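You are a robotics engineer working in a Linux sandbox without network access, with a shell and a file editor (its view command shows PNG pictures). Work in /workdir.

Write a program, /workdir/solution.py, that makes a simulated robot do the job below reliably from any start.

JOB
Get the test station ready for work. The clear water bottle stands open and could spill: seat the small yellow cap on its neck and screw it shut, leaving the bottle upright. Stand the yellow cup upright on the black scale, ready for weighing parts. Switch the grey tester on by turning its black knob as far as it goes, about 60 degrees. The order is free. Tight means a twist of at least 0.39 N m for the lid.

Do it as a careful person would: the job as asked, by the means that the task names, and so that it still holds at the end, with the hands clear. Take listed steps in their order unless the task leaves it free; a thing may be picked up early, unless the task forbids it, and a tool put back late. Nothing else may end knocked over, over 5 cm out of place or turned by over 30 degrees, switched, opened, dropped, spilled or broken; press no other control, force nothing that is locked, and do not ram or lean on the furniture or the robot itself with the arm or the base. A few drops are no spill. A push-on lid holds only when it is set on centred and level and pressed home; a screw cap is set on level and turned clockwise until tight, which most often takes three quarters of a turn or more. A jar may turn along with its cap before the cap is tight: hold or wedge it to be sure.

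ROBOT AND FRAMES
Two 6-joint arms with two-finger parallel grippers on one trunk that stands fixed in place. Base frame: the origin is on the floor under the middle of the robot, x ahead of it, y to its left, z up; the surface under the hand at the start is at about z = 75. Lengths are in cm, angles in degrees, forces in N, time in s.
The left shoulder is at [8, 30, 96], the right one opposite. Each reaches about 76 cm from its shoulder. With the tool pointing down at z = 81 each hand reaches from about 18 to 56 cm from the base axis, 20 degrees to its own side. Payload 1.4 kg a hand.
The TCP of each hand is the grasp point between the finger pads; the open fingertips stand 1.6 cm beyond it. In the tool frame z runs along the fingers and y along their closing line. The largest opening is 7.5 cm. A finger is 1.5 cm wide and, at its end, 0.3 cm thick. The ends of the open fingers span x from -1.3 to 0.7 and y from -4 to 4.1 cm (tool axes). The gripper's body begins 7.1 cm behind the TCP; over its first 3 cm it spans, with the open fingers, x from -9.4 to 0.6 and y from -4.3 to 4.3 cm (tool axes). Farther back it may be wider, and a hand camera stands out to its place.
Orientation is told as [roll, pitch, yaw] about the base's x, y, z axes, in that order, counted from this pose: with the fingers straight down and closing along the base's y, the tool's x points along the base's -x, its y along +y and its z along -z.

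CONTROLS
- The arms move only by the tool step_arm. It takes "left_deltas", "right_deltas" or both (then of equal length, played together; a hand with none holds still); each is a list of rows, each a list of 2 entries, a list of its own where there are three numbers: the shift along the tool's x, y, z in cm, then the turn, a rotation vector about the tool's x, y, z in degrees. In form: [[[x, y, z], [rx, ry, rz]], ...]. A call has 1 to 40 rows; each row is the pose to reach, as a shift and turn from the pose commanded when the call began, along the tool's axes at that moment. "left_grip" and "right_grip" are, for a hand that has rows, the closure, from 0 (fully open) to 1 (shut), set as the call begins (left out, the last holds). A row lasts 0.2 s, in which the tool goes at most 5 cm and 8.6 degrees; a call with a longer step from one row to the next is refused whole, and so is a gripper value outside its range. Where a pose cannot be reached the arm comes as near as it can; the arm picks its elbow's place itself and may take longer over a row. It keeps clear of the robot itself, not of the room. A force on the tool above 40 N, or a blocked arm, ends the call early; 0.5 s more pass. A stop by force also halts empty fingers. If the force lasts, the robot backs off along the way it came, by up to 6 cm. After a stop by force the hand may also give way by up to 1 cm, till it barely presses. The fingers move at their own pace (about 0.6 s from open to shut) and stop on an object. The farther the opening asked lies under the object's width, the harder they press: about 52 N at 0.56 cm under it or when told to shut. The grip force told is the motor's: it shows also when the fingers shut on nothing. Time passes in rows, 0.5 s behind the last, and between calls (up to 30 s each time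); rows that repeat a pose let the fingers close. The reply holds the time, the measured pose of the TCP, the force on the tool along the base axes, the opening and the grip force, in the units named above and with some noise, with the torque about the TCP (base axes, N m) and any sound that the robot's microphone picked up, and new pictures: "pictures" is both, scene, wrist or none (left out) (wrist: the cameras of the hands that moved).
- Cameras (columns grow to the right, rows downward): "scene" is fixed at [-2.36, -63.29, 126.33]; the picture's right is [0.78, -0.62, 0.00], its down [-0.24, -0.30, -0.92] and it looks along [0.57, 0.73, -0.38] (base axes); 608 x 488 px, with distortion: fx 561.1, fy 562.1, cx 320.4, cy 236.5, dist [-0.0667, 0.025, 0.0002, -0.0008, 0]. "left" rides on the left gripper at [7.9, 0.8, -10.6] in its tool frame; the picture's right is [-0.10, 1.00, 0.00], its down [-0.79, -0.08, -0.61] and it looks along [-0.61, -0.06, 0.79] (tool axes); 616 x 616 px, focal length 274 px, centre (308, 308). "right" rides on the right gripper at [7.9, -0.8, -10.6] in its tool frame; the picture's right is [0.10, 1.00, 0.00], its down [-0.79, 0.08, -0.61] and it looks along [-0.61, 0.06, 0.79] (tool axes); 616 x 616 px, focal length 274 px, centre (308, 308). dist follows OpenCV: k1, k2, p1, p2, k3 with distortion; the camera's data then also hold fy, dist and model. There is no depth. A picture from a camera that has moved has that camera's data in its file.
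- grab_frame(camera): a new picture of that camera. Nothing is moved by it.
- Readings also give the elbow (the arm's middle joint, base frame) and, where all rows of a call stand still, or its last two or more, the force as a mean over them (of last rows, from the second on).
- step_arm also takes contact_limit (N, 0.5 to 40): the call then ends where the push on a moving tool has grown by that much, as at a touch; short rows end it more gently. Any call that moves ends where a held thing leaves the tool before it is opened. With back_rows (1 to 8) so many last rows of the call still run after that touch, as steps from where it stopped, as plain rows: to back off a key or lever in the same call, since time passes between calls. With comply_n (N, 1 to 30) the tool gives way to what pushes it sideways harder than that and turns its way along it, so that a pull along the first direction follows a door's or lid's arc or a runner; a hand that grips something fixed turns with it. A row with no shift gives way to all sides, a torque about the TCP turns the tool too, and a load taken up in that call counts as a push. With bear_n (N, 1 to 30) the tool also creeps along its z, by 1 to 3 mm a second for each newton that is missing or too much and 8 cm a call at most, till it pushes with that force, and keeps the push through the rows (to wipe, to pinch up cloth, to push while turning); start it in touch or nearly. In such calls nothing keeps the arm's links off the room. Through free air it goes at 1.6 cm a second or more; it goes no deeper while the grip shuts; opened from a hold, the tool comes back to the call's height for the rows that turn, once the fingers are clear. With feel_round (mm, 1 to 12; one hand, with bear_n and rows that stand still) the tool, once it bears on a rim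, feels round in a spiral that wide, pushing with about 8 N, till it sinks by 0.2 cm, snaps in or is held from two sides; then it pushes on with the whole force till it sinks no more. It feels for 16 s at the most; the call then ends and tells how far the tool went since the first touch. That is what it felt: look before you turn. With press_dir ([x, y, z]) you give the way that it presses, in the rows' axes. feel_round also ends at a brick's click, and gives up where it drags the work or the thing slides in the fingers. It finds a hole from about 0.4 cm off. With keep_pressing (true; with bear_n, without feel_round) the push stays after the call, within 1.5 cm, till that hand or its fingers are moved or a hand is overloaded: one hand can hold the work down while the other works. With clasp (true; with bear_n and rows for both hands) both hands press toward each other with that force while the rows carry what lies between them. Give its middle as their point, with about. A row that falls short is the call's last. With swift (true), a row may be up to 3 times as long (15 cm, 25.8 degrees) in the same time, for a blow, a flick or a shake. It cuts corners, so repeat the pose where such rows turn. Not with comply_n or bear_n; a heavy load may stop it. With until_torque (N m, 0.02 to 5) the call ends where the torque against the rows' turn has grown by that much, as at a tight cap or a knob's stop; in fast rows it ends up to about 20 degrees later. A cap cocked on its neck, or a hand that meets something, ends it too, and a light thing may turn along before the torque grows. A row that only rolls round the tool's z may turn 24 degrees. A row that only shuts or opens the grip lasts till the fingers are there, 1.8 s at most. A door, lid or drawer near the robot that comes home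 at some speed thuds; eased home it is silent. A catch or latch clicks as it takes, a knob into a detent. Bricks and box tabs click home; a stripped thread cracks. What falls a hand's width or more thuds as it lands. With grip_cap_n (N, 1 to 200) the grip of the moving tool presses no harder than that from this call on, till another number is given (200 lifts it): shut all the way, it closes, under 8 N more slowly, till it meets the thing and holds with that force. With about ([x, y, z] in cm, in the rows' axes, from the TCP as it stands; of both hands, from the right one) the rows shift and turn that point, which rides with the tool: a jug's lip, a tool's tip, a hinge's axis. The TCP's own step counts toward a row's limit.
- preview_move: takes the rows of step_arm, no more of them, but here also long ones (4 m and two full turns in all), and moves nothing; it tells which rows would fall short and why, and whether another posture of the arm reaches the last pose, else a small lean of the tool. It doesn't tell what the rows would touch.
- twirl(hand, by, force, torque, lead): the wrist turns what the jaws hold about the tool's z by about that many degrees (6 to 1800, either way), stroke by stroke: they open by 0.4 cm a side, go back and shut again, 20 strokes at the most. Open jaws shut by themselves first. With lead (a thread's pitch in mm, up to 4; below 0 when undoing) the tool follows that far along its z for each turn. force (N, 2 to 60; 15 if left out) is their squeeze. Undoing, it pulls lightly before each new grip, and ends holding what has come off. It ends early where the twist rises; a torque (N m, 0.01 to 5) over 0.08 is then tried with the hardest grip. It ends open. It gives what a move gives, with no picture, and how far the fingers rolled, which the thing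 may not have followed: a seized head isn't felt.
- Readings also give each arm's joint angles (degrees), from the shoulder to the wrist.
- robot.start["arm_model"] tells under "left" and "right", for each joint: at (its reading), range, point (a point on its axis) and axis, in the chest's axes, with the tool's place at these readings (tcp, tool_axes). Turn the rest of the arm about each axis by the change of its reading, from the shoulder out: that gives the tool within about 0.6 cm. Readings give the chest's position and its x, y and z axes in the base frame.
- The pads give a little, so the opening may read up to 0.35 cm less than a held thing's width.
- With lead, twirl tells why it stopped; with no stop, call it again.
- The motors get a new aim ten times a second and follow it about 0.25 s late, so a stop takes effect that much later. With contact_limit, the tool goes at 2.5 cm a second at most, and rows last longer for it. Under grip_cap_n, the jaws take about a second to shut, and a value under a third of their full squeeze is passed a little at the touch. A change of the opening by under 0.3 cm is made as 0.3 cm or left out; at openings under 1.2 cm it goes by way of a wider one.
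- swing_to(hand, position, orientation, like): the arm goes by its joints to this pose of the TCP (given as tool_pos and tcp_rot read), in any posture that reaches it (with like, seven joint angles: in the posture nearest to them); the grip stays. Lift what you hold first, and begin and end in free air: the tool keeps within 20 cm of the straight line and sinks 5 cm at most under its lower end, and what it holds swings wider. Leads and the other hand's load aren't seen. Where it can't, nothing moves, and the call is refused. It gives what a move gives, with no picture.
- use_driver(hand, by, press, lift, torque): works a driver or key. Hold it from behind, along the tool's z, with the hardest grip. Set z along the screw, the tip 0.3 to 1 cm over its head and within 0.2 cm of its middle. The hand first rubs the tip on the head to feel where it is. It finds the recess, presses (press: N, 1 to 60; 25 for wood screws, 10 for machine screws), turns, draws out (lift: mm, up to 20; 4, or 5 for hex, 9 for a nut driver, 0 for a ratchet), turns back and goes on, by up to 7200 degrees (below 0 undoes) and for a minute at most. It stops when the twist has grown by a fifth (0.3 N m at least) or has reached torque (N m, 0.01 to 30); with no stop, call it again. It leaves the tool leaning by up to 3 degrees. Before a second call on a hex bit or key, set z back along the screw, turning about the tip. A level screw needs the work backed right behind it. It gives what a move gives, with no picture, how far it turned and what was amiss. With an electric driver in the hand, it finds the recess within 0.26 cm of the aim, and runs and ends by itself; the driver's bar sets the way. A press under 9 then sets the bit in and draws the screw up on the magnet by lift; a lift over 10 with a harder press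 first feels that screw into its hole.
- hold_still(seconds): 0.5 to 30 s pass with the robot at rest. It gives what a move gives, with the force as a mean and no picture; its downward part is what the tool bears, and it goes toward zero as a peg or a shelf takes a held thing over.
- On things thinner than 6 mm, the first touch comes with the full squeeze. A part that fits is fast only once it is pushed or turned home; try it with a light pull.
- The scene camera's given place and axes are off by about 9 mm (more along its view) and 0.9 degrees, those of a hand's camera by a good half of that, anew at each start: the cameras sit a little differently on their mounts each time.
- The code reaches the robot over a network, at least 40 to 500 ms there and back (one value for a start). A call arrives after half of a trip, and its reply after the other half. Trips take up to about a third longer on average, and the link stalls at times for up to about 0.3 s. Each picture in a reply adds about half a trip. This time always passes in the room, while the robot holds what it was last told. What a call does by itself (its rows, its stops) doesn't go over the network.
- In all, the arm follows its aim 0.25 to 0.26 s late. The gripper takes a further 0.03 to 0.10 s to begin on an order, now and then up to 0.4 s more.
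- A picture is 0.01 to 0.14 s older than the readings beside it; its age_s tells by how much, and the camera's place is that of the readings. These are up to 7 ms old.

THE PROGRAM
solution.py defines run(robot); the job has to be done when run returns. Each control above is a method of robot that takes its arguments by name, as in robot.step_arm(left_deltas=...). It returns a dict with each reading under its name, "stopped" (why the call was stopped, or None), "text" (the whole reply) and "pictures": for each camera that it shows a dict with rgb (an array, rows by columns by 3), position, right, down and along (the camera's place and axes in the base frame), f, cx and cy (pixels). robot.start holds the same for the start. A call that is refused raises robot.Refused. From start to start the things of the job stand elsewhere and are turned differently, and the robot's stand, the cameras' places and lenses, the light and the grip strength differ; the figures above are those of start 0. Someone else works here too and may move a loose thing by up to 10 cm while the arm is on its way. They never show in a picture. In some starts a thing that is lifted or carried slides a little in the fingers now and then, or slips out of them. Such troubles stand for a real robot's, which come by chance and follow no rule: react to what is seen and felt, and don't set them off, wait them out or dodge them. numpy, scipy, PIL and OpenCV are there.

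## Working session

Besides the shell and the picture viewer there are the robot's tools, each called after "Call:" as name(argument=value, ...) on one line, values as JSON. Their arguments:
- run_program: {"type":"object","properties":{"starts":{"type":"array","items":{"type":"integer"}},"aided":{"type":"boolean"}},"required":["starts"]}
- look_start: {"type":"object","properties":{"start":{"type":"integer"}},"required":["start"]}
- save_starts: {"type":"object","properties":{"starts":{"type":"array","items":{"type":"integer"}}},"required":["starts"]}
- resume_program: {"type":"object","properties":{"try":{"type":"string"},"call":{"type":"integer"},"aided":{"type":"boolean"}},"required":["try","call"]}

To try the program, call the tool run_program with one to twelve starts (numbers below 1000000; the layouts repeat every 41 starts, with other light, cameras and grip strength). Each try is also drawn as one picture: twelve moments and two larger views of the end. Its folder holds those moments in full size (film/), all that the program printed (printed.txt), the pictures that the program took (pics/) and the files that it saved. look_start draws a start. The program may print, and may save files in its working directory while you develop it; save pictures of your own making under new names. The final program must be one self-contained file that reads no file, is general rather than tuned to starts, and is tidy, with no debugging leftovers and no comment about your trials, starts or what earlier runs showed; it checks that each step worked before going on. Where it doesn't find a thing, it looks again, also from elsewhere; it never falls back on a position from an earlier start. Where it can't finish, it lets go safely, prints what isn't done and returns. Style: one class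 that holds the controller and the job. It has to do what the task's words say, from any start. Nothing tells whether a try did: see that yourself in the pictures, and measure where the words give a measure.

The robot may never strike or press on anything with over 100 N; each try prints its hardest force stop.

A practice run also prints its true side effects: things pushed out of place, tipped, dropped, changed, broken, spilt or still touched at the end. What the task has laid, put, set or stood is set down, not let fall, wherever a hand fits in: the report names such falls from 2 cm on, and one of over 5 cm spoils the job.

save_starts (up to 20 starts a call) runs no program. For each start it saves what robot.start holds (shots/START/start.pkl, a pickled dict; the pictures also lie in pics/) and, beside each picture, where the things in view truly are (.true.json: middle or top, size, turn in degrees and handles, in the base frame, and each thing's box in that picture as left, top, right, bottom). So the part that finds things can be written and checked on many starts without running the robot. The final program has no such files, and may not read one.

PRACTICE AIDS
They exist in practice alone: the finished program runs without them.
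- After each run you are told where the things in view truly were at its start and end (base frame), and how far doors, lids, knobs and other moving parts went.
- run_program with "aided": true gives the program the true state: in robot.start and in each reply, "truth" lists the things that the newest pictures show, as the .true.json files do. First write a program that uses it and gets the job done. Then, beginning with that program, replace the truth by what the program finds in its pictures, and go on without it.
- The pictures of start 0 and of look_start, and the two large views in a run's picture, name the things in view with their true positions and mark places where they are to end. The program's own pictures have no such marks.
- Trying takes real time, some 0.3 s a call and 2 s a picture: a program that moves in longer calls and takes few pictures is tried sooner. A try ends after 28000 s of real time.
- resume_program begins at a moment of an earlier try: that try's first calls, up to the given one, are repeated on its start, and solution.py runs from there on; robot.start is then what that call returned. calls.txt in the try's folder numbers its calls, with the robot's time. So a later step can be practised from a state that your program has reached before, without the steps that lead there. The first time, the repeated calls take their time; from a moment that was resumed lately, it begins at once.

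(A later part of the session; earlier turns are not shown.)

```bash
cd /workdir; cat src/c_job.py src/d_move.py
```

```text
# One estimate holds what is unknown. For each arm: the errors of its six joint readings, the shift of
# its base, and a shift and turn of the hand that hold only near the present posture. For each thing:
# the place of its foot and its heading.
ARM = {"left": np.arange(15), "right": np.arange(15, 30)}
SLOT = {name: 30 + 4 * k + np.arange(4) for k, name in enumerate(SHAPES)}
JOINT_DOUBT = np.array([0.7, 0.8, 1.0, 3.2, 1.8, 2.6])
LOCAL_DOUBT = np.array([0.12, 0.12, 0.12, 0.3, 0.3, 0.3])

# For each obstacle: the clearance that must be kept, the one that is wished for, and the weight of that wish.
MARGINS = {"table": (0.0, 3.0, 2.0), "stand": (1.5, 4.0, 5.0), "arm": (1.2, 7.0, 15.0), "bottle": (1.3, 6.0, 40.0),
           "cup": (1.0, 5.0, 15.0), "tester": (0.8, 4.0, 10.0), "scale": (0.8, 3.0, 10.0), "cap": (0.3, 2.0, 3.0),
           "unseen bottle": (1.0, 3.0, 5.0), "moved bottle": (-np.inf, 2.0, 0.4), "moved cup": (-np.inf, 2.0, 0.15),
           "joints": (0.0, 10.0, 3.0)}
POSTS = {"bottle": ((BOTTLE_RADIUS, 15.5), (2.6, 18.0), (1.6, BOTTLE_HEIGHT + 0.5)),
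         "cup": ((CUP_RIM, CUP_HEIGHT),), "cap": ((CAP_RADIUS, CAP_HEIGHT),)}
FILLS = {"cup": ((3.3, 5.5, 8.0), (3.0, 3.4, 3.8)), "bottle": ((3.6, 8.0), (3.3, 3.3))}
BOXES = {"tester": (((0.1, -3.4, 0), (13, 11.9, 7.5)), ((-0.9, 7.6, 2.7), (0, 9.4, 4.5)), ((-7.5, -3.4, 0), (0, 11.9, 0.9))),
         "scale": (((-11, -8.5, 0), (11, 8.5, 2.1)),)}
CLUTTER_HEIGHT = 14.0

# For each loose thing: the opening to come in with, the least and the most it reads when held, and the squeeze.
MAX_GAP = 7.5
GRIPS = {"cup": (4.5, 0.08, 2.0, 25.0), "cap": (5.3, 2.7, 3.4, 25.0), "bottle": (MAX_GAP, 5.2, 6.8, 30.0)}

# Poses of the left hand that sweep its side of the bench from above the bottle's height.
SURVEY = np.array([[30, 48, 103, 55, 22, 0], [46, 40, 103, 25, 25, 0], [44, 22, 103, -50, 28, 0],
                   [47, 15, 103, -8, 25, 0], [30, 16, 104, -10, 15, 0]], float)
PARKED = np.array([30, 38, 104, 15, 25, 0], float)
MIRROR = {hand: np.array([1, side, 1, side, 1, side]) for hand, side in SIDE.items()}

FINGERTIP = np.array([0.7, 0.0, 1.6])
CAP_SEATED = 20.65
BOTTLE_GRASP = np.array([0.0, 0.0, 11.0, 0.0, 85.0, 0.0])

# The ways in to the things, as shifts from the grasp: ahead, to the left and up.
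WAYS = {"cup": np.array([[-1.0, 0.0, 8.0], [0.0, 0.0, 3.5], [0.0, 0.0, 0.0]]),
        "cap": np.array([[-1.5, 0.0, 7.0], [0.0, 0.0, 2.5], [0.0, 0.0, 0.0]]),
        "bottle": np.array([[-10.0, 0.0, 3.0], [-5.5, 0.0, 0.5], [0.0, 0.0, 0.0]])}

# The fingertips' way at the knob: the place in the tester's frame and how far short of it they stand.
PUSH_WAY = np.array([[-1.5, 2.0, 0.0, 6.0], [-1.5, 2.0, 0.0, 2.0], [-1.2, 2.0, 0.0, 0.0], [-1.2, -1.3, 0.0, 0.0],
                     [-2.5, -0.4, 0.0, 1.0]])
SHIFT_COST = 18.0
TIGHT = 0.68


def cap_grasp(pitch):
    """The fingertips just above the table on either side of the cap."""
    return posed(np.array([-0.1 - 0.012 * (42 - pitch), 0.0, 0.12]), [0.0, pitch, 0.0], FINGERTIP)


def rim_grasp(side, pitch):
    """The fingers pinch the cup's sloping wall on its left (1) or right (-1), one inside and one outside."""
    sin, cos = np.sin(np.radians(pitch)), np.cos(np.radians(pitch))
    depth = min(2.0, 3.4 * cos / sin)
    behind = depth * sin / cos
    ahead = 1.5 * cos + max(depth - 1.5 * sin, 0) * (8.6 * cos - 7.1 * sin) / (8.6 * sin + 7.1 * cos)
    lean = about(0, -4.7 * side)
    axes = lean @ facing(0.0, pitch)
    tip = np.array([0.0, side * (CUP_RIM - 0.2), CUP_HEIGHT]) + lean @ [(behind - ahead) / 2, 0.0, -depth]
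    return grasp_of(pose_of(tip - axes @ FINGERTIP, axes), np.zeros(3))


def way_in(name, poses):
    """For any array of poses at a thing, the poses by which the hand comes in."""
    return shifted(poses[..., None, :], WAYS[name] @ flip(about(2, poses[..., 3])))


def cheapest(options):
    """The option whose cost, its first entry, is least."""
    return min(options, key=lambda option: option[0], default=(np.inf,))


class Job:
    """Drives both arms, keeps the estimate of the bench and does the three parts of the job."""

    def __init__(self, robot):
        self.robot = robot
        self.now = robot.start
        self.aim = {hand: self.joints(hand) for hand in SIDE}
        self.trim = {hand: np.zeros((2, 6)) for hand in SIDE}
        self.mount = {hand: (LENS_PLACE * [1, side, 1], LENS_AXES * np.outer([1, side, 1], [side, 1, 1]))
                      for hand, side in SIDE.items()}
        self.held = {hand: None for hand in SIDE}
        self.way_out = {hand: [] for hand in SIDE}
        self.grasp = {}
        self.view = {}
        self.known = {}
        self.open_spot = None
        self.cap_seated = False
        self.random = np.random.default_rng(0)
        self.state = np.zeros(30 + 4 * len(SLOT))
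        self.doubt = np.zeros((len(self.state),) * 2)
        self.last_posture = dict(self.aim)
        for hand, q in self.aim.items():
            # At rest the TCP is read nearly right, so the base shift all but cancels the joint errors.
            spread = np.diag(np.r_[JOINT_DOUBT, 0.4, 0.4, 0.4, LOCAL_DOUBT])
            spread[6:9, :6] = (forward(hand, q)[0] - forward(hand, q + np.diag(JOINT_DOUBT))[0]).T
            self.doubt[np.ix_(ARM[hand], ARM[hand])] = spread @ spread.T

    # Where the hands and the things are

    def joints(self, hand):
        axes = Rotation.from_euler("xyz", self.now[hand + "_tcp_rot"], degrees=True).as_matrix() @ TOOL_DOWN
        return inverse(hand, np.array(self.now[hand + "_tool_pos"]), axes)

    def gap(self, hand):
        return self.now[hand + "_finger_gap"]

    def tool(self, hand, q=None, state=None):
        """The true TCP, tool axes and arm points for the given or the present joint readings."""
        error = (self.state if state is None else state)[ARM[hand]]
        tcp, axes, points = forward(hand, (self.joints(hand) if q is None else q) + error[:6])
        shift = error[6:9] + error[9:12]
        return tcp + shift, rotation(error[12:]) @ axes, [point + shift for point in points]

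    def solve(self, hand, poses):
        """The joint readings at which the hand truly has these poses."""
        error = self.state[ARM[hand]]
        axes = rotation(-error[12:]) @ axes_of(poses)
        return inverse(hand, poses[..., :3] - error[6:9] - error[9:12], axes) - error[:6]

    def pose(self, hand):
        return pose_of(*self.tool(hand)[:2])

    def camera(self, hand, q=None, state=None):
        tcp, axes, _ = self.tool(hand, q, state)
        return {"place": tcp + axes @ self.mount[hand][0], "axes": axes @ self.mount[hand][1]}

    def foot(self, name):
        return self.state[SLOT[name][:3]]

    def heading(self, name):
        return self.state[SLOT[name][3]]

    def point(self, name, local):
        return self.foot(name) + np.asarray(local) @ about(2, self.heading(name)).T

    def afresh(self, name, foot, heading, lift):
        """The estimate with all forgotten about one thing but how high it stands."""
        state, doubt, slot = self.state.copy(), self.doubt.copy(), SLOT[name]
        state[slot] = foot[0], foot[1], TABLE + lift, heading
        doubt[slot], doubt[:, slot] = 0.0, 0.0
        doubt[slot, slot] = 100.0, 100.0, 0.07 ** 2, 400.0 * (name in ("tester", "scale"))
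        return state, doubt

    def fuse(self, hand, name, fit, state, doubt):
        """A Kalman update from a thing's edges: its misfit, the new estimate and the new doubt."""
        q, slot = self.joints(hand), SLOT[name]

        def misfit(x):
            points = x[slot[:3]] + fit["points"] @ about(2, x[slot[3]]).T
            return ((project(self.camera(hand, q, x), points) - fit["pixels"]) * fit["normal"]).sum(1)

        count = len(fit["part"])
        noise = 0.3 * max(1.0, count / 16) * np.eye(count) + 0.1 * (fit["part"] == fit["part"][:, None])
        slope, best = np.zeros((count, len(state))), state
        for _ in range(3):
            base = misfit(best)
            for k in np.r_[ARM[hand], slot]:
                slope[:, k] = (misfit(best + 1e-3 * (np.arange(len(state)) == k)) - base) * 1e3
            surprise = slope @ (best - state) - base
            weights = np.linalg.inv(slope @ doubt @ slope.T + noise)
            gain = doubt @ slope.T @ weights
            best = state + gain @ surprise
        doubt = doubt - gain @ slope @ doubt
        return surprise @ weights @ surprise, best, (doubt + doubt.T) / 2

    def sightings(self, view, name):
        """Fits of a thing: first where it is expected, then wherever else it may show."""
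        if name in self.known and self.believable(view, name, self.foot(name)):
            for spread in (0.6, 2.0):
                fit = fit_shape(view, SHAPES[name], self.foot(name), about(2, self.heading(name)), spread)
                if trust(name, fit):
                    yield fit
        for foot, heading in guesses(view, name):
            nearer = norm(foot - view["place"]) < self.known.get(name, np.inf)
            if (nearer or norm(foot - self.foot(name)) < 15) and self.believable(view, name, foot):
                fit = fit_shape(view, SHAPES[name], foot, about(2, heading))
                if trust(name, fit) == 2:
                    yield fit

    def accept(self, hand, name, fit):
        """Takes a fit into the estimate if it agrees with it; only one beyond doubt may show a thing moved."""
        lift = SCALE_HEIGHT * (name in ("cup", "cap") and self.on_scale(fit["foot"], 0.0))
        moved = self.fuse(hand, name, fit, *self.afresh(name, fit["foot"], bearing(fit["axes"][:, 0]), lift))
        unmoved = self.fuse(hand, name, fit, self.state, self.doubt) if name in self.known else (np.inf,)
        agrees = unmoved[0] < moved[0] + 7 * trust(name, fit)
        if moved[0] > 15 * trust(name, fit) or not (agrees or trust(name, fit) == 2):
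            return False
        _, self.state, self.doubt = unmoved if agrees else moved
        self.known[name] = min(self.known.get(name, np.inf), fit["range"])
        return True

    def study(self, hand, rgb, names, wary=False):
        """Improves the estimate from a picture just taken, the sure sightings first, and tells which things it shows."""
        q, local = self.joints(hand), ARM[hand][9:]
        kept = np.exp(-norm(q - self.last_posture[hand]) / 40)
        self.last_posture[hand] = q
        self.state[local] *= kept
        self.doubt[local] *= kept
        self.doubt[:, local] *= kept
        self.doubt[local, local] += (1 - kept ** 2) * LOCAL_DOUBT ** 2
        view = self.view[hand] = dict(picture_layers(rgb), hidden=gripper_mask(self.mount[hand], self.gap(hand)))
        seen, unsure = set(), []
        for name in names:
            view.update(self.camera(hand))
            for fit in self.sightings(view, name):
                if trust(name, fit) < 2:
                    unsure.append((name, fit))
                elif self.accept(hand, name, fit):
                    seen.add(name)
                    break
        for name, fit in unsure:
            if not wary and name not in seen and self.accept(hand, name, fit):
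                seen.add(name)
        view.update(self.camera(hand))
        return seen

    def on_scale(self, foot, margin):
        return "scale" in self.known and box_distance(
            foot * [1, 1, 0], self.foot("scale"), self.heading("scale"), (-11, -8.5, -200), (11, 8.5, 200)) < -margin

    def believable(self, view, name, foot):
        """Nothing stands on the tester, and a cap seen through the bottle is not where it seems."""
        if name == "cap" and "bottle" in self.known:
            sight = np.linspace(view["place"], foot + UP, 40)
            if post_distance(sight, self.foot("bottle"), BOTTLE_RADIUS, 17.0).min() < 1.0:
                return False
        return name == "tester" or "tester" not in self.known or box_distance(
            foot * [1, 1, 0], self.foot("tester"), self.heading("tester"), (-7.5, -3.4, -200), (13, 11.8, 200)) > 0

    # What the arms must keep clear of

    def body(self, hand, q, gap):
        """Centres and radii of spheres that fill the arm, the hand and a large thing in it."""
        tcp, axes, (shoulder, elbow, knuckle, wrist, motor) = self.tool(hand, q)
        spheres = [(FINGER + [0, gap / 2, 0, 0]) * [1, side, 1, 1] for side in (-1, 1)]
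        spheres.append(HAND_BODY * [1, SIDE[hand], 1, 1])
        if self.held[hand] in FILLS:
            grasp, (heights, radii) = self.grasp[hand], FILLS[self.held[hand]]
            spheres.append(np.c_[(np.outer(heights, UP) - grasp[:3]) @ axes_of(grasp), radii])
        spheres = np.vstack(spheres)
        links = [shoulder + t * (elbow - shoulder) for t in (0.35, 0.7, 1.0)]
        links += [elbow + t * (knuckle - elbow) for t in (0.2, 0.4, 0.6, 0.8, 1.0)] + [wrist, motor]
        centres = np.concatenate([tcp[..., None, :] + spheres[:, :3] @ flip(axes), np.stack(links, -2)], -2)
        return centres, np.r_[spheres[:, 3], 4.0, 4.0, 5.0, 5.0, 4.5, 4.0, 3.8, 4.0, 3.3, 3.3]

    def distances(self, hand, points, other):
        """How far these points are from each obstacle; other is the other arm's joints and opening, if it counts."""
        found = {"table": points[..., 2] - TABLE, "stand": box_distance(points, 0.0, 0.0, (-12, -43, 0), (17.5, 43, 86.5))}
        if other:
            centres, radii = self.body(OTHER[hand], *other)
            squares = (points ** 2).sum(-1)[..., None] - 2 * points @ centres.T + (centres ** 2).sum(1)
            found["arm"] = (np.sqrt(abs(squares)) - radii).min(-1)
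        for name, posts in POSTS.items():
            if name in self.known and self.held[hand] != name:
                found[name] = np.min([post_distance(points, self.foot(name), *post) for post in posts], 0)
                if name != "cap" and name not in self.held.values():
                    found["moved " + name] = np.maximum(post_distance(points, self.foot(name), 13.0, posts[-1][1]), 0)
        for name, boxes in BOXES.items():
            if name in self.known:
                found[name] = np.min([box_distance(points, self.foot(name), self.heading(name), *b) for b in boxes], 0)
        if "bottle" not in self.known:
            found["unseen bottle"] = np.where(points[..., 0] > 20, points[..., 2] - TABLE - BOTTLE_HEIGHT, 50.0)
        return found

    def clearances(self, hand, q, gap=None, other=None):
        """The room left to each obstacle for any array of joint readings, and how low the arm then is."""
        centres, radii = self.body(hand, q, self.gap(hand) if gap is None else gap)
        other = (self.joints(OTHER[hand]), self.gap(OTHER[hand])) if other is None else other
        found = {name: far - radii for name, far in self.distances(hand, centres, other).items()}
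        room = {name: far.min(-1) for name, far in found.items()}
        return dict(room, joints=joint_slack(q)), (np.clip(1 - found["table"] / CLUTTER_HEIGHT, 0, 1) ** 2).mean(-1)

    def risk(self, hand, poses, least=None, **options):
        """A cost for each pose, infinite where it can't be taken; least sets some margins anew or lifts them."""
        least, q = least or {}, self.solve(hand, poses)
        able = joint_slack(q) >= least.get("joints", 0.0)
        room, lowness = self.clearances(hand, q[able], **options)
        cost = np.full(able.shape, np.inf)
        cost[able] = lowness * 4.0 * (self.held[hand] not in ("cup", "bottle"))
        for name, far in room.items():
            needed, wished, weight = MARGINS[name]
            needed = least.get(name, needed)
            if needed is not None:
                cost[able] += np.where(far < needed, np.inf, weight * np.maximum(1 - far / wished, 0) ** 2)
        return cost

    def route(self, hand, goal):
        """The stops of a cheap clear way to a pose; a cup or bottle in the hand is kept upright."""
        start = self.pose(hand)
        ends = self.clearances(hand, self.solve(hand, np.array([start, goal])))[0]
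        least = {name: min(MARGINS[name][0] - 3 * (name == "joints"), far.min() - 0.3) for name, far in ends.items()}
        for count in (25, 50, 100):
            stops = start + self.random.choice([0, 0, 0.3, 0.5, 0.7, 1, 1], (20 * count, 1)) * change(start, goal)
            offsets = self.random.normal(size=stops.shape) * [4, 4, 12, 20, 15, 15]
            offsets[:, 2] = abs(offsets[:, 2])
            offsets[:, :2] += unit((arm_base(hand) - stops[:, :3])[:, :2]) * self.random.uniform(0, 14, (len(stops), 1))
            if self.held[hand] in ("cup", "bottle"):
                offsets *= [2, 2, 0.4, 1, 0, 0]
            stops = stops + offsets * self.random.uniform(0.1, 1.6, (len(stops), 1))
            lifts = [shifted(end, np.outer([4, 9, 15, 22], UP)) for end in (start, goal)]
            stops = np.vstack(lifts + [stops[stops[:, 4] > 8]])
            risk = self.risk(hand, stops, least)
            usable = np.flatnonzero(np.isfinite(risk))
            usable = np.union1d(usable[:2 * count], usable[np.argsort(risk[usable])[:count]])
            way = self.link(hand, np.vstack([start, stops[usable], goal]), np.r_[0.0, risk[usable], 0.0], least)
            if way is not None:
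                return way
        raise RuntimeError(f"the {hand} arm finds no clear way")

    def link(self, hand, stops, risk, least):
        """The cheapest chain of straight legs from the first stop to the last; legs are checked only as needed."""
        length = span(change(stops[:, None], stops))
        cost, checked = 8 + length * (1 + (risk[:, None] + risk) / 3), np.zeros(length.shape, bool)
        for _ in range(300):
            total, before = dijkstra(cost, indices=0, return_predecessors=True)
            if np.isinf(total[-1]):
                break
            way = [len(stops) - 1]
            while way[0]:
                way.insert(0, before[way[0]])
            legs = [(i, j) for i, j in zip(way, way[1:]) if not checked[i, j]]
            if not legs:
                return stops[way[1:]]
            for i, j in legs:
                poses = stops[i] + np.linspace(0, 1, int(length[i, j] / 1.5) + 3)[:, None] * change(stops[i], stops[j])
                cost[i, j] = cost[j, i] = 8 + length[i, j] * (1 + self.risk(hand, poses, least).mean())
                checked[i, j] = checked[j, i] = True
        return None

    # Moving

    def command(self, hand, aims, **options):
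        """Sends joint aims as rows, split where a row would be too long."""
        aims = np.vstack([self.aim[hand], aims])
        tcp, axes, _ = forward(hand, aims)
        size = np.maximum(norm(np.diff(tcp, axis=0)) / 4.5, norm(rotvec(flip(axes[:-1]) @ axes[1:])) / 7.8)
        aims = np.vstack([np.linspace(a, b, int(n) + 2)[1:] for a, b, n in zip(aims, aims[1:], size)])
        for first in range(0, len(aims), 40):
            tcp, axes, _ = forward(hand, np.vstack([self.aim[hand], aims[first:first + 40]]))
            rows = np.stack([(tcp[1:] - tcp[0]) @ axes[0], rotvec(axes[0].T @ axes[1:])], 1)
            self.now = self.robot.step_arm(**{hand + "_deltas": rows.tolist()}, **options)
            stopped = self.now["stopped"] or "out of reach" in self.now["text"] and "a pose is out of reach"
            self.aim[hand] = self.joints(hand) if stopped else aims[first:first + 40][-1]
            if stopped:
                return stopped

    def drive(self, hand, track, free=True, **options):
        """Goes through joint readings, leading each joint by its friction, which a free move teaches anew."""
        q = self.joints(hand)
        if np.any(track < np.minimum(JOINT_LOW - 7, q - 2)) or np.any(track > np.maximum(JOINT_HIGH + 4, q + 2)):
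            raise RuntimeError(f"a pose lies beyond the {hand} arm's reach")
        self.trim[hand] *= np.exp(-norm(track[-1] - q) / 80)
        lead, way, aims = self.aim[hand] - q, np.zeros(6), []
        for target, step in zip(track, np.diff(np.vstack([q, track]), axis=0)):
            low, high = np.outer([-1, 1], dead_band(target)) + self.trim[hand]
            way = np.clip(way + 12 * step, -1, 1)
            lead = np.clip(lead + 6 * step * (high - low), low, high)
            aims.append(target + lead)
        stopped = self.command(hand, aims, **options)
        if stopped and "until_torque" not in options:
            raise RuntimeError(f"the {hand} arm was stopped: {stopped}")
        if free:
            miss = np.clip(self.joints(hand) - track[-1], -0.8, 0.8) * (abs(way) > 0.99)
            self.trim[hand] -= miss * (0.4 + np.outer([-0.2, 0.2], way))
        return stopped

    def follow(self, hand, poses, **options):
        return self.drive(hand, self.solve(hand, poses), **options)

    def move(self, hand, goal, pace=1.0, **options):
        """Goes straight to a pose, easing in and out, by about pace centimetres a row."""
        start = self.pose(hand)
        step = change(start, goal)
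        t = np.linspace(0, 1, int(span(step * [1, 1, 1, 2, 2, 2]) / pace) + 4)[1:, None]
        self.follow(hand, start + step * (t * t * (3 - 2 * t) + np.sin(t * np.pi / 2)) / 2, **options)

    def reach(self, hand, goal, pace=0.6, within=0.15):
        """Goes straight to a pose and makes up for what is missed, chiefly with the joints that stick least."""
        self.move(hand, goal, pace)
        for _ in range(3):
            q = self.joints(hand)
            tcp, axes, _ = self.tool(hand, np.vstack([q, q + np.eye(6)]))
            misses = np.c_[tcp - goal[:3], 0.07 * rotvec(axes @ axes_of(goal).T)]
            if norm(misses[0]) < within:
                return
            slope, damping = misses[1:] - misses[0], np.diag([0.05, 0.45, 0.3, 0.05, 0.05, 0.05]) ** 2
            step = -np.linalg.solve(slope @ slope.T + damping, slope @ misses[0])
            self.drive(hand, q + np.outer([0.5, 1, 1], step * (abs(step) > 0.07)))

    def travel(self, hand, goal, pace=2.4, gap=None):
        if gap is not None:
            self.grip(hand, gap, 20.0)
        for stop in self.route(hand, goal):
            self.move(hand, stop, pace)

    def withdraw(self, hand):
        """Takes the hand back out of a tight place by the way that it came in."""
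        while self.way_out[hand]:
            self.move(hand, self.way_out[hand].pop(), 0.8, free=False)

    def park(self, hand):
        self.withdraw(hand)
        if span(change(self.pose(hand), PARKED * MIRROR[hand])) > 3:
            self.travel(hand, PARKED * MIRROR[hand])

    def grip(self, hand, gap, force=30.0):
        self.command(hand, [self.aim[hand]], **{hand + "_grip": 1 - gap / MAX_GAP, "grip_cap_n": force})

    # Looking

    def photograph(self, hand):
        self.command(hand, [self.aim[hand]], pictures="wrist")
        return self.now["pictures"][hand]["rgb"]

    def loose_names(self):
        return [name for name in SHAPES if name != "neck" and name not in self.held.values()]

    def look(self, hand, *extra):
        return self.study(hand, self.photograph(hand), self.loose_names() + list(extra))

    def survey(self):
        """Lifts both hands above the bottle's height, sweeps the bench and learns how the cameras sit."""
        for hand in SIDE:
            pose = self.pose(hand)
            start = np.r_[pose[:3], 0.0, 0.0, 0.0]
            goal = np.r_[pose[:2], max(pose[2], 102.5), 0.0, 28.0 if pose[0] < 45 else 36.0, 0.0]
            self.follow(hand, np.linspace(start, goal, 9)[1:])
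        for hand in SIDE:
            replies = [self.robot.start]
            for pose in SURVEY * MIRROR[hand]:
                self.move(hand, pose, 2.8)
                self.photograph(hand)
                replies.append(self.now)
            images = [reply["pictures"][hand]["rgb"] for reply in replies]
            self.mount[hand] = fit_mount(hand, images)
            for self.now, image in zip(replies, images):
                self.study(hand, image, self.loose_names(), wary=True)
            self.move(hand, PARKED * MIRROR[hand], 2.8)

    def find(self, *names):
        for name in names:
            if name not in self.known:
                self.search(name)

    def search(self, name):
        """Looks for a thing from ever new places, first about where it last was, till it is seen."""
        spots = block(np.arange(15, 91, 3.0), np.arange(-78, 79, 3.0), (TABLE,))
        hope = 0.02 + np.exp(-norm(spots - self.foot(name)) ** 2 / 300)
        heights = np.vstack([piece["points"] for piece in SHAPES[name]])[:, 2]
        poses, worth = {}, {}
        for hand in (hand for hand in SIDE if not self.held[hand]):
            grid = np.array(list(itertools.product(
                (22, 32, 42, 52), range(-10, 66, 15), (104,), range(-70, 71, 28), (15, 30, 45), (0,))), float)
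            poses[hand] = (grid * MIRROR[hand])[np.isfinite(self.risk(hand, grid * MIRROR[hand], other=()))]
            hidden, rows = gripper_mask(self.mount[hand], self.gap(hand)), []
            for q in self.solve(hand, poses[hand]):
                view = dict(self.camera(hand, q), hidden=hidden)
                shown = [in_sight(view, project(view, spots + z * UP)) for z in (heights.min(), heights.max())]
                rows.append(shown[0] * shown[1] * np.clip((55 - norm(spots - view["place"])) / 25, 0, 1))
            worth[hand] = np.array(rows)
        for _ in range(12 if worth else 0):
            hand = max(worth, key=lambda h: (worth[h] @ hope).max())
            best = (worth[hand] @ hope).argmax()
            if not self.held[OTHER[hand]]:
                self.park(OTHER[hand])
            hope = hope * (1 - 0.7 * worth[hand][best])
            worth[hand][best] = 0
            if np.isfinite(self.risk(hand, poses[hand][best])):
                self.travel(hand, poses[hand][best])
                if name in self.look(hand):
                    return
        raise RuntimeError(f"the {name} is nowhere to be seen")

    def sight(self, hand, name):
        """Looks at a thing that the hand is about to work on, and gives up the plan if it is elsewhere."""
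        was = self.foot(name)
        if name not in self.look(hand):
            del self.known[name]
            raise RuntimeError(f"the {name} is not where it was")
        if norm(self.foot(name) - was) > 2.0:
            raise RuntimeError(f"the {name} has been moved")

    def check_grasp(self, hand):
        """Makes sure that the held thing is still there, and measures how it now sits in the fingers."""
        name, grasp = self.held[hand], self.grasp[hand]
        self.look(hand)
        view = dict(self.view[hand], place=self.mount[hand][0], axes=self.mount[hand][1])
        for spread in (0.6, 1.5):
            fit = fit_shape(view, SHAPES[name], -grasp[:3] @ axes_of(grasp), axes_of(grasp).T, spread, (6.0, 6.0, 6.0))
            if trust(name, fit):
                lean = np.cross(axes_of(grasp)[2], fit["axes"][:, 2])
                axes = rotation(np.degrees(lean) * np.clip(norm(lean) / 0.04 - 1, 0, 1)) @ axes_of(grasp).T
                self.grasp[hand] = grasp_of(pose_of(-fit["foot"] @ axes, axes.T), np.zeros(3))
                return fit
        if self.gap(hand) < GRIPS[name][1]:
            raise RuntimeError(f"the {name} has slipped out of the fingers")
```

```bash
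cd /workdir; cat src/e_steps.py; cat dev/hooks.py
```

```text
    # Taking and putting down

    def best_heading(self, hand, name, grasp, feet, **options):
        """For each foot, the cost and the heading of the best way in to a thing standing there."""
        feet = np.reshape(feet, (-1, 1, 3))
        radial = bearing(feet - arm_base(hand))
        headings = radial + np.arange(-90, 91, 6.0)
        least = {name: None, "moved " + name: None, "scale": -1.0 if self.held[hand] else 0.3}
        cost = self.risk(hand, way_in(name, placed(grasp, feet, headings)), least, gap=GRIPS[name][0], **options)
        cost = cost.mean(-1) + ((headings - radial) / 60) ** 2
        return cost.min(1), headings[np.arange(len(feet)), cost.argmin(1)]

    def take(self, hand, name, grasp, heading):
        """Comes in to a thing, looking at it from each stop of the way, and shuts the fingers on it."""
        opening, thinnest, widest, force = GRIPS[name]
        self.grip(hand, opening)
        for k, go in enumerate((self.travel, self.reach)):
            go(hand, way_in(name, placed(grasp, self.foot(name), heading))[k])
            self.sight(hand, name)
        self.way_out[hand] = [self.pose(hand)]
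        self.reach(hand, placed(grasp, self.foot(name), heading))
        self.grasp[hand], self.held[hand] = grasp_of(self.pose(hand), self.foot(name)), name
        self.grip(hand, 0.0, force)
        if not thinnest < self.gap(hand) < widest:
            self.let_go(hand)
            raise RuntimeError(f"the fingers missed the {name}")

    def lift(self, hand, height=4.2):
        self.way_out[hand] = []
        self.move(hand, shifted(self.pose(hand), height * UP), 0.5)
        self.check_grasp(hand)

    def let_go(self, hand):
        name, self.held[hand] = self.held[hand], None
        self.grip(hand, GRIPS[name][0])
        self.way_out[hand] = [way_in(name, self.pose(hand))[1]]
        self.withdraw(hand)

    def put_down(self, hand, spots, extra=0.0):
        """Sets the held thing on the best of these spots, each with its extra cost."""
        name = self.held[hand]
        for _ in range(2):
            cost, headings = self.best_heading(hand, name, self.grasp[hand], spots)
            best = (cost + extra).argmin()
            if np.isinf(cost[best]):
                raise RuntimeError(f"the {name} can't be set down as it is held")
            self.travel(hand, placed(self.grasp[hand], spots[best] + 2.4 * UP, headings[best]), 0.7 if name == "bottle" else 1.2)
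            self.check_grasp(hand)
        down = placed(self.grasp[hand], spots[best], headings[best])
        self.reach(hand, shifted(down, 0.8 * UP), within=0.25)
        self.move(hand, shifted(down, -0.8 * UP), 0.2, free=False)
        self.state, self.doubt = self.afresh(name, spots[best], 0.0, spots[best, 2] - TABLE)
        self.let_go(hand)
        self.sight(hand, name)

    # Making room

    def holds(self, hand, *feet):
        """Costs and headings, the best first, at which a hand can hold the bottle in all these places."""
        headings = bearing(np.mean(feet, 0) - arm_base(hand)) + np.arange(-72, 73, 6.0)
        poses = way_in("bottle", placed(BOTTLE_GRASP, np.array(feet)[:, None], headings))
        cost = self.risk(hand, poses, {"bottle": None, "moved bottle": None}, gap=MAX_GAP, other=()).mean((0, 2))
        cost += ((headings - headings.mean()) / 40) ** 2
        return [(cost[k], hand, headings[k]) for k in np.argsort(cost) if np.isfinite(cost[k])]

    def plan_shift(self, plan, far):
        """What a plan costs once the bottle is carried that far toward the place that the cup has left."""
        foot, slot = self.foot("bottle"), SLOT["bottle"][:3]
        path = foot + np.outer([0, far / 2, far], unit(self.open_spot - foot))
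        carry = cheapest(self.holds("left", *path) + self.holds("right", *path))
        room = self.distances("left", path[-1] + UP, ())
        if np.isinf(carry[0]) or min(room.get(name, np.inf) for name in ("cap", "cup", "scale", "tester")) < 5:
            return (np.inf,)
        self.state[slot] = path[-1]
        cost = plan()[0]
        self.state[slot] = foot
        return (cost + SHIFT_COST + 0.5 * far, path[-1]) + carry[1:]

    def planned(self, plan, complaint):
        """The choices of a step's plan; where the bottle stands badly for it, that is first set aside."""
        best = plan()
        if best[0] > SHIFT_COST + 8 and self.open_spot is not None:
            shift = cheapest(self.plan_shift(plan, far) for far in (4.0, 8.0, 12.0, 16.0, 22.0))
            if shift[0] < best[0]:
                _, spot, hand, heading = shift
                self.park(OTHER[hand])
                self.take(hand, "bottle", BOTTLE_GRASP, heading)
                self.lift(hand, 3.0)
                self.put_down(hand, spot[None])
                best = plan()
        if np.isinf(best[0]):
            raise RuntimeError(complaint)
        return best[1:]

    # The cup

    def cup_on_pan(self):
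        return norm(self.foot("cup") - self.point("scale", PAN_MIDDLE)) < 4.3 and self.foot("cup")[2] > TABLE + 1

    def pan_spots(self, hand):
        """Places on the pan from its middle toward the arm, with what each costs."""
        middle, short = self.point("scale", PAN_MIDDLE), np.arange(0, 3.6, 0.5)
        return middle + np.outer(short, unit((arm_base(hand) - middle) * [1, 1, 0])), 2.0 * short

    def plan_cup(self):
        options = []
        for hand, side, pitch in itertools.product(SIDE, (-1, 1), (25, 35, 45, 55, 62, 68, 74)):
            grasp, (spots, extra) = rim_grasp(side, pitch), self.pan_spots(hand)
            cost, heading = self.best_heading(hand, "cup", grasp, np.vstack([self.foot("cup"), spots]), other=())
            options.append((cost[0] + min(cost[1:] + extra) + ((pitch - 35) / 25) ** 2, hand, grasp, heading[0]))
        return cheapest(options)

    def weigh_cup(self):
        self.find("bottle", "scale", "cup")
        if self.cup_on_pan():
            return
        hand, grasp, heading = self.planned(self.plan_cup, "no arm can take the cup to the scale")
        self.park(OTHER[hand])
        self.take(hand, "cup", grasp, heading)
        left_free = self.foot("cup")
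        self.lift(hand)
        self.put_down(hand, *self.pan_spots(hand))
        if self.open_spot is None:
            self.open_spot = left_free
        if not self.cup_on_pan():
            raise RuntimeError("the cup does not stand on the pan")

    # The tester

    def push_poses(self, end, angles, lever=1.0):
        """Poses by which the shut fingertips push the knob's upper (1) or lower (-1) end clockwise."""
        points = self.point("tester", PUSH_WAY[:, :3] * [1, end, 1] + (KNOB_HEIGHT + end * lever) * UP)
        tips = FINGERTIP - [0.1, 0, 0.05] + np.outer(PUSH_WAY[:, 3], UP)
        return posed(points, (angles + [self.heading("tester"), 0, 0])[..., None, :], tips)

    def plan_push(self):
        options = []
        for hand, end in itertools.product(SIDE, (-1, 1)):
            angles = block(np.arange(0, 51, 5.0), np.arange(45, 86, 5.0), (70, 80, 90, 100)) * [-end, 1, -end]
            cost = self.risk(hand, self.push_poses(end, angles), {"tester": 0.1}, gap=0.0, other=()).mean(-1)
            cost += (((abs(angles) - [25, 65, 90]) / [20, 20, 20]) ** 2).sum(1)
            options.append((cost.min(), hand, end, angles[cost.argmin()]))
        return cheapest(options)

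    def knob_angle(self, hand):
        """How far the knob's white pointer stands from OFF in the last picture."""
        angles = np.arange(-20.0, 81.0)
        turns = about(0, angles - 30)
        stripe = block((-1.72,), (-0.26, 0.0, 0.26), np.linspace(0.4, 1.05, 6))
        tail = block((-1.72,), (-0.15, 0.0, 0.15), np.linspace(-1.0, 0.0, 6))
        shifts = block((0.0,), *[np.linspace(-0.12, 0.12, 5)] * 2)
        points = np.vstack([stripe, tail]) @ flip(turns) + (shifts + KNOB_HEIGHT * UP)[:, None, None]
        pixels = project(self.view[hand], self.point("tester", points))
        level = sample(self.view[hand]["grey"], pixels).reshape(len(shifts), len(angles), 6, 6).mean(-1)
        score = level[..., 1] - level[..., [0, 2]].mean(-1) / 2 - level[..., 3:].mean(-1) / 2
        score = (score * (1 - norm(shifts)[:, None])).max(0) * in_sight(self.view[hand], pixels[12]).all(-1)
        return angles[score.argmax()] if score.max() > 15 else None

    def switch_on(self):
        self.find("bottle", "tester")
        hand, end, angles = self.planned(self.plan_push, "no arm reaches the knob")
        self.park(OTHER[hand])
        self.travel(hand, self.push_poses(end, angles)[0], gap=0.0)
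        self.sight(hand, "tester")
        for lever in (1.0, 0.85, 1.15, 0.7):
            self.reach(hand, self.push_poses(end, angles, lever)[1])
            self.look(hand)
            way = self.push_poses(end, angles, lever)
            self.way_out[hand] = [way[0], way[4]]
            self.reach(hand, way[2])
            self.move(hand, way[3], 0.3, free=False)
            self.withdraw(hand)
            self.sight(hand, "tester")
            if (self.knob_angle(hand) or 0) > 52:
                return
        raise RuntimeError("the knob does not go to its stop")

    # The bottle

    def twist_range(self, hand, grasp, other=None):
        """The cost and the first and last heading of the best clockwise stroke with the cap on the neck."""
        headings = bearing(self.foot("bottle") - arm_base(hand)) + np.arange(100, -101, -5.0)
        poses = shifted(placed(grasp, self.foot("bottle") + CAP_SEATED * UP, headings)[:, None], np.outer([-1, 4], UP))
        least = {"bottle": None, "moved bottle": None, "cap": None}
        cost = self.risk(hand, poses, least, gap=4.5, other=other).mean(-1)
        return min((cost[i:i + n].mean() + (15 - n) ** 2 / 8, headings[i], headings[i + n - 1])
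                   for n in range(7, 15) for i in range(len(headings) - n))

    def plan_capping(self):
        options = []
        for holder, hand in OTHER.items():
            for cost, _, hold in self.holds(holder, self.foot("bottle"))[:7:2]:
                other = (self.solve(holder, placed(BOTTLE_GRASP, self.foot("bottle"), hold)), 6.0)
                for pitch in (42, 30, 50, 18):
                    grasp, take, heading = cap_grasp(pitch), [0.0], [0.0]
                    if not self.cap_seated:
                        take, heading = self.best_heading(hand, "cap", grasp, self.foot("cap"), other=other)
                    total = cost + take[0] + self.twist_range(hand, grasp, other)[0] + ((pitch - 42) / 8) ** 2
                    options.append((total, holder, hold, grasp, heading[0]))
        return cheapest(options)

    def on_neck(self, hand, heading, lift=0.0):
        """The poses with these headings in which the hand holds the cap that far above its seat."""
        return placed(self.grasp[hand], self.foot("neck") + (CAP_SEATED + lift) * UP, heading)

    def stroke(self, hand, first, last, lift, pace=5.0, **options):
        headings = np.linspace(first, last, int(abs(last - first) / pace) + 2)
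        return self.follow(hand, self.on_neck(hand, headings, lift), **options)

    def twist(self, hand):
        """The twist between cap and bottle, as both arms feel it."""
        return (self.now[hand + "_torque"][2] - self.now[OTHER[hand] + "_torque"][2]) / 2

    def seat_cap(self, hand, heading):
        """Lowers the cap on the neck, or the open fingers round the seated cap, aiming anew at each stop."""
        self.state, self.doubt = self.afresh("neck", self.foot("bottle"), 0.0, 0.0)
        self.known["neck"] = 0.0
        for lift, go in ((4.0, self.travel), (1.8, self.reach), (1.8, self.reach)):
            go(hand, self.on_neck(hand, heading, lift))
            (self.look if self.cap_seated else self.check_grasp)(hand)
            if "neck" not in self.study(hand, self.now["pictures"][hand]["rgb"], ["neck"]):
                raise RuntimeError("the bottle's neck is not to be seen")
        self.reach(hand, self.on_neck(hand, heading, 0.0 if self.cap_seated else 1.0), 0.3, 0.12)
        if not self.cap_seated:
            self.move(hand, self.on_neck(hand, heading, -1.0), 0.25, free=False)
        self.held[hand], self.cap_seated = "cap", True
        self.known.pop("cap", None)

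    def tighten(self, hand, first, last, grasp):
        """Turns the cap stroke by stroke till the twist, tried in small steps, is well over what is asked."""
        for k in range(12):
            self.grip(hand, 0.0, 50.0)
            if not GRIPS["cap"][1] < self.gap(hand) < GRIPS["cap"][2]:
                self.cap_seated = False
                raise RuntimeError("the cap is no longer on the neck")
            lift = -1.0 if k < 2 else -0.4
            if self.stroke(hand, first, last, lift, free=False, until_torque=0.6) or self.twist(hand) > 0.45:
                for heading in np.arange(self.pose(hand)[3], last - 4, -3.0)[:12]:
                    self.stroke(hand, heading, heading - 3, lift, free=False)
                    if self.twist(hand) > TIGHT:
                        self.move(hand, self.on_neck(hand, self.pose(hand)[3] + 1, -0.2), free=False)
                        return
            self.look(hand)
            self.move(hand, self.on_neck(hand, self.pose(hand)[3]), free=False)
            self.grip(hand, 4.5)
            self.grasp[hand] = grasp
            self.stroke(hand, self.pose(hand)[3], first, 0.0, pace=7.0)
        raise RuntimeError("the cap does not get tight")

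    def close_bottle(self):
        self.find("bottle", *["cap"] * (not self.cap_seated))
        holder, hold, grasp, heading = self.planned(self.plan_capping, "the bottle or its cap is out of reach")
        hand = OTHER[holder]
        self.park(hand)
        self.take(holder, "bottle", BOTTLE_GRASP, hold)
        self.grasp[hand] = grasp
        if not self.cap_seated:
            self.take(hand, "cap", grasp, heading)
            self.lift(hand)
        _, first, last = self.twist_range(hand, grasp)
        self.seat_cap(hand, first)
        self.tighten(hand, first, last, grasp)
        self.let_go(hand)
        self.look(hand)
        self.park(hand)
        self.let_go(holder)
        self.sight(holder, "bottle")

    # The whole job

    def recover(self):
        """Sets down or lets go of what the hands hold and takes them out of tight places."""
        for hand in sorted(SIDE, key=lambda h: self.held[h] == "bottle"):
            name = self.held[hand]
            if name and self.gap(hand) < GRIPS[name][1]:
                self.state, self.doubt = self.afresh(name, self.pose(hand), 0.0, 0.0)
                self.held[hand] = None
                self.known.pop(name, None)
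            elif name and not (name == "cap" and self.cap_seated) and not self.way_out[hand]:
                self.put_down(hand, self.foot(name)[None])
            elif name:
                self.let_go(hand)
            self.withdraw(hand)

    def attempt(self, step):
        try:
            step()
        except (RuntimeError, self.robot.Refused) as trouble:
            print(f"{step.__name__}: {trouble}")
            return False
        return True

    def work(self):
        self.attempt(self.survey)
        left = {self.weigh_cup: "the cup is not on the scale", self.switch_on: "the tester is not on",
                self.close_bottle: "the bottle is not shut"}
        for _ in range(4):
            for step in list(left):
                if self.attempt(step):
                    del left[step]
                elif not self.attempt(self.recover):
                    self.attempt(self.recover)
        for hand in SIDE:
            self.park(hand)
        print("Not done: " + "; ".join(left.values()) if left else "The test station is ready.")


def run(robot):
    Job(robot).work()


# ---- development hooks ----
import pickle as _pk, time as _tm, traceback as _tb
np.set_printoptions(precision=2, suppress=True, linewidth=250)
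_LOG = []
_NAMES = {'cap': 'lid', 'cup': 'plastic cup', 'bottle': 'water bottle', 'neck': 'water bottle', 'tester': 'tester power knob', 'scale': 'bench scale'}
_N = [0]
def say(*a):
    with open('log.txt', 'a') as f: print(' '.join(str(x) for x in a).replace('  ', ' ').replace('[ ', '['), file=f)
def _truth(J, n):
    for t in J.now.get('truth') or []:
        if t['name'] == _NAMES[n]: return t
def _wrap(name, after=None, before=None):
    f = getattr(Job, name)
    def g(self, *a, **k):
        if before: before(self, a, k)
        t = _tm.process_time()
        try: r = f(self, *a, **k)
        except RuntimeError as e:
            if not getattr(e, 'told', 0): say('!!', name, e); e.told = 1
            raise
        if after: after(self, a, k, r, _tm.process_time() - t)
        return r
    g.__name__ = name; setattr(Job, name, g)
def _cmd(J, a, k, r, t):
    h = a[0]; n = J.now
    if 'pictures' in k: _events(J)
    _LOG.append(dict(n=_N[0], hand=h, now={x: v for x, v in n.items() if x != 'pictures'}, pics={c: p['rgb'] for c, p in (n.get('pictures') or {}).items()}, aim=dict(J.aim), state=J.state.copy(), doubt=J.doubt.copy(), held=dict(J.held), grasp=dict(J.grasp), mount=dict(J.mount), known=dict(J.known)))
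    extra = [l for l in n["text"].split("\n") if l and not l.startswith(("head pan", 'left_', 'right_', 'chest', 'time_s', 'left joints', 'right joints', 'pict', 'truth'))]
    if extra: say('   TEXT', _N[0], extra)
    if h + '_grip' in k: say(_N[0], f"{n['time_s']:.0f}s grip", h[0], round((1 - k[h + '_grip']) * 7.5, 1), '->', n[h + '_finger_gap'], n[h + '_gripper_force'])
def _fol(J, a, k, r, t):
    h = a[0]; n = J.now; p = J.pose(h); a = (h, [pose_of(*J.tool(h, a[1][-1])[:2])], len(a[1]))
    say(_N[0], f"{n['time_s']:.0f}s go", h[0], p.round(1), 'miss', change(a[1][-1], p)[:3], change(a[1][-1], p)[3:].round(1), 'F', np.round(n[h + '_ft_force']).astype(int), 'Tz', n[h + '_torque'][2], n[OTHER[h] + '_torque'][2], 'gap', n[h + '_finger_gap'], r or '')
_FUSE = []
def _fuse(J, a, k, r, t): _FUSE.append(f"{a[1]}:{a[2]['support'].min():.1f}:{r[0]:.0f}")
def _study(J, a, k, r, t):
    out = []
    for n in r:
        tr = _truth(J, n)
        out.append(n + (str((J.foot(n) - tr.get('pivot', tr['centre']))[:2]) if tr else str(J.foot(n)[:2].round(1))))
    say(_N[0], '  look', a[0][0], *out, '|', *_FUSE); _FUSE.clear()
    for n in ('cap', 'cup', 'bottle', 'tester'):
        tr = _truth(J, n)
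        if tr and (n in J.held.values() or n == 'tester' and tr['now']) and n in _WATCH: say('      true', n, tr.get('centre'), tr.get('yaw'), tr.get('tilt'), tr.get('now', ''))
_WATCH = ('cap', 'cup', 'bottle')
_wrap('command', _cmd); _wrap('drive', _fol); _wrap('fuse', _fuse); _wrap('study', _study)
for _n in dir(Job):
    if _n in ('planned', 'knob_angle', 'route') or _n.startswith(('judge', 'measure')):
        _wrap(_n, lambda J, a, k, r, t, _n=_n: say(_N[0], '  ' + _n, f'{t:.1f}s', len(r) if _n == 'route' else r, (_truth(J, 'tester') or {}).get('now', '') if _n == 'knob_angle' else ''))
    if _n in ('switch_on', 'weigh_cup', 'close_bottle', 'search', 'take', 'put_down', 'let_go', 'recover', 'fetch', 'tighten', 'seat_cap', 'right_cup', 'turn_cap_over'):
        _wrap(_n, None, lambda J, a, k, _n=_n: say('==', _n, *[x for x in a[:4] if np.ndim(x) < 2]))
def _chk(J, a, k, r, t):
    h = a[0]
    if not isinstance(r, dict): return say(_N[0], '  grasp', r)
    g = J.grasp[h]; n = J.held[h]; c = np.array([0, 0, {'cap': .65, 'cup': 5, 'bottle': 10.6}[n]]); tr = _truth(J, n); tcp, ax, _ = J.tool(h)
    say(_N[0], '  grasp', n, 'sup', r['support'], r['shown'], 'centre', r['foot'] + r['axes'] @ c, 'was', (c - g[:3]) @ axes_of(g), 'true', (np.array(tr['centre']) - tcp) @ ax if tr else '', 'turn', rotvec(r['axes'] @ axes_of(g)).round(1))
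_wrap('check_grasp', _chk)
_LAST = {}
def _events(J):
    for t in J.now.get('truth') or []:
        n = {'lid': 'cap', 'plastic cup': 'cup', 'water bottle': 'bottle'}.get(t['name'])
        if n:
            c = np.array(t['centre'])
            if n in _LAST and n not in J.held.values() and not _LAST[n][2] and norm(c - _LAST[n][0]) > 0.8: say('EVENT', n, 'moved', _LAST[n][0], '->', c, 'tilt', t.get('tilt'), 'calls', _LAST[n][1], _N[0])
            _LAST[n] = c, _N[0], n in J.held.values()
    for n in J.held.values():
        if n in _LAST: _LAST[n] = _LAST[n][:2] + (True,)
class _Robot:
    def __init__(s, r): s.r = r; s.start = r.start; s.Refused = r.Refused
    def __getattr__(s, n):
        def f(**k):
            _N[0] += 1
            return getattr(s.r, n)(**k)
        return f
_run = run
def run(robot):
    _LOG.append(dict(n=0, now={x: v for x, v in robot.start.items() if x != 'pictures'}, pics={c: p['rgb'] for c, p in robot.start['pictures'].items()}))
    try: _run(_Robot(robot))
    except Exception: say(_tb.format_exc()); print(_tb.format_exc()[-600:])
    finally:
        say('cpu', round(_tm.process_time()), 'calls', _N[0])
        for l in _LOG: l['pics'] = {c: cv2.imencode('.png', p)[1] for c, p in l['pics'].items()} if False else {c: None for c in l['pics']}
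        _pk.dump(_LOG, open('log.pkl', 'wb'))
```

```bash
cd /workdir; ls runs | tail; ls runs/023_start221; grep -n "==\|!!\|EVENT\|TEXT" runs/023_start221/log.txt | cut -c1-220 | head -70
```

```text
021_start205
021_start221
021_start231
021_start233
022_start205
022_start233
023_start205
023_start221
023_start231
023_start233
calls.txt
film
film.png
log.pkl
log.txt
pics
printed.txt
solution.py
27:== weigh_cup
29:== take right cup [-0.82 -3.39 9.81 0.  35.27 8.16] 58.68480099846749
42:== put_down right [0. 1. 2. 3. 4. 5. 6. 7.]
56:== let_go right
60:== switch_on
71:  TEXT 52 ['heard: click']
77:== close_bottle
78:== take right bottle [0. 0. 11. 0. 85. 0.] 49.92962634855271
86:!! take the bottle is not where it was
87:== recover
88:== close_bottle
89:== search bottle
100:== take right bottle [0. 0. 11. 0. 85. 0.] 49.91339525349407
110:!! take the bottle is not where it was
111:== recover
112:== close_bottle
113:== search bottle
124:== take right bottle [0. 0. 11. 0. 85. 0.] 49.91898417640236
138:== put_down right
154:== let_go right
159:== take right bottle [0. 0. 11. 0. 85. 0.] 61.94445066408789
169:== take left cap [-0.65 0.  1.78 0.  42.  0. ] -66.6267636216016
191:== seat_cap left 4.857885161025049
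223:== tighten left 4.857885161025049 -60.14211483897495 [-0.65 0.  1.78 0.  42.  0. ]
232:  TEXT 147 ['heard: crack, thud']
234:!! tighten the cap is no longer on the neck
235:== recover
236:== let_go right
239:== close_bottle
240:== search cap
245:  TEXT 152 ['stopped in row 4 (left hand): the held thing left the tool; the commanded pose is now the measured one']
246:!! drive the left arm was stopped: stopped in row 4 (left hand): the held thing left the tool; the commanded pose is now the measured one
247:== recover
```

```bash
cd /workdir; grep -n "==\|!!\|EVENT\|TEXT" runs/023_start231/log.txt | cut -c1-220 | head -70
```

```text
27:== weigh_cup
29:== take right cup [-0.82 3.39 9.81 0.  35.27 -8.16] 22.541636658115443
43:== put_down right [0. 1. 2. 3. 4. 5. 6. 7.]
56:== let_go right
60:== switch_on
73:  TEXT 54 ['heard: click']
79:== close_bottle
80:== take right bottle [0. 0. 11. 0. 85. 0.] 43.66303047436141
96:== put_down right
112:== let_go right
117:== take right bottle [0. 0. 11. 0. 85. 0.] 41.57099887386178
129:== take left cap [-0.65 0.  1.78 0.  42.  0. ] -66.13529791981483
136:  TEXT 96 ['stops so far: 1, the hardest at 40 N', 'stopped in row 10 (left hand): the force on the tool passed its limit at 40 N (the readings are from after the stop); the commanded pose is now the measured one']
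137:!! drive the left arm was stopped: stopped in row 10 (left hand): the force on the tool passed its limit at 40 N (the readings are from after the stop); the commanded pose is now the measured one
138:== recover
139:== let_go right
140:  TEXT 97 ['stops so far: 1, the hardest at 40 N']
142:  TEXT 98 ['stops so far: 1, the hardest at 40 N']
144:== close_bottle
147:  TEXT 99 ['stops so far: 1, the hardest at 40 N']
149:  TEXT 100 ['stops so far: 1, the hardest at 40 N']
151:  TEXT 101 ['stops so far: 1, the hardest at 40 N']
153:== take right bottle [0. 0. 11. 0. 85. 0.] 41.34789246346549
154:  TEXT 102 ['stops so far: 1, the hardest at 40 N']
157:  TEXT 103 ['stops so far: 1, the hardest at 40 N']
159:  TEXT 104 ['stops so far: 1, the hardest at 40 N']
161:  TEXT 105 ['stops so far: 1, the hardest at 40 N']
163:  TEXT 106 ['stops so far: 1, the hardest at 40 N']
165:  TEXT 107 ['stops so far: 1, the hardest at 40 N']
167:  TEXT 108 ['stops so far: 1, the hardest at 40 N']
169:  TEXT 109 ['stops so far: 1, the hardest at 40 N']
171:  TEXT 110 ['stops so far: 1, the hardest at 40 N']
173:== take left cap [-0.65 0.  1.78 0.  42.  0. ] -60.18111199287071
174:  TEXT 111 ['stops so far: 1, the hardest at 40 N']
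177:  TEXT 112 ['stops so far: 1, the hardest at 40 N']
179:  TEXT 113 ['stops so far: 1, the hardest at 40 N']
181:  TEXT 114 ['stops so far: 1, the hardest at 40 N']
184:  TEXT 115 ['stops so far: 1, the hardest at 40 N']
186:  TEXT 116 ['stops so far: 1, the hardest at 40 N']
188:  TEXT 117 ['stops so far: 1, the hardest at 40 N']
190:  TEXT 118 ['stops so far: 1, the hardest at 40 N']
192:  TEXT 119 ['stops so far: 1, the hardest at 40 N']
195:  TEXT 120 ['stops so far: 1, the hardest at 40 N']
197:  TEXT 121 ['stops so far: 1, the hardest at 40 N']
199:  TEXT 122 ['stops so far: 1, the hardest at 40 N']
201:  TEXT 123 ['stops so far: 1, the hardest at 40 N']
203:  TEXT 124 ['stops so far: 1, the hardest at 40 N']
205:  TEXT 125 ['stops so far: 1, the hardest at 40 N']
210:== seat_cap left -15.405853907068938
212:  TEXT 126 ['stops so far: 1, the hardest at 40 N']
214:  TEXT 127 ['stops so far: 1, the hardest at 40 N']
216:  TEXT 128 ['stops so far: 1, the hardest at 40 N']
218:  TEXT 129 ['stops so far: 1, the hardest at 40 N']
226:  TEXT 130 ['stops so far: 1, the hardest at 40 N']
228:  TEXT 131 ['stops so far: 1, the hardest at 40 N']
230:  TEXT 132 ['stops so far: 1, the hardest at 40 N']
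232:  TEXT 133 ['stops so far: 1, the hardest at 40 N']
240:  TEXT 134 ['stops so far: 1, the hardest at 40 N']
242:  TEXT 135 ['stops so far: 1, the hardest at 40 N']
250:  TEXT 136 ['stops so far: 1, the hardest at 40 N']
252:  TEXT 137 ['stops so far: 1, the hardest at 40 N']
254:== tighten left -15.405853907068938 -80.40585390706894 [-0.65 0.  1.78 0.  42.  0. ]
255:  TEXT 138 ['stops so far: 1, the hardest at 40 N']
257:  TEXT 139 ['stops so far: 1, the hardest at 40 N']
259:  TEXT 140 ['stops so far: 1, the hardest at 40 N']
263:  TEXT 141 ['stops so far: 1, the hardest at 40 N']
265:  TEXT 142 ['stops so far: 1, the hardest at 40 N']
267:  TEXT 143 ['stops so far: 1, the hardest at 40 N']
269:  TEXT 144 ['stops so far: 1, the hardest at 40 N']
271:  TEXT 145 ['stops so far: 1, the hardest at 40 N']
```

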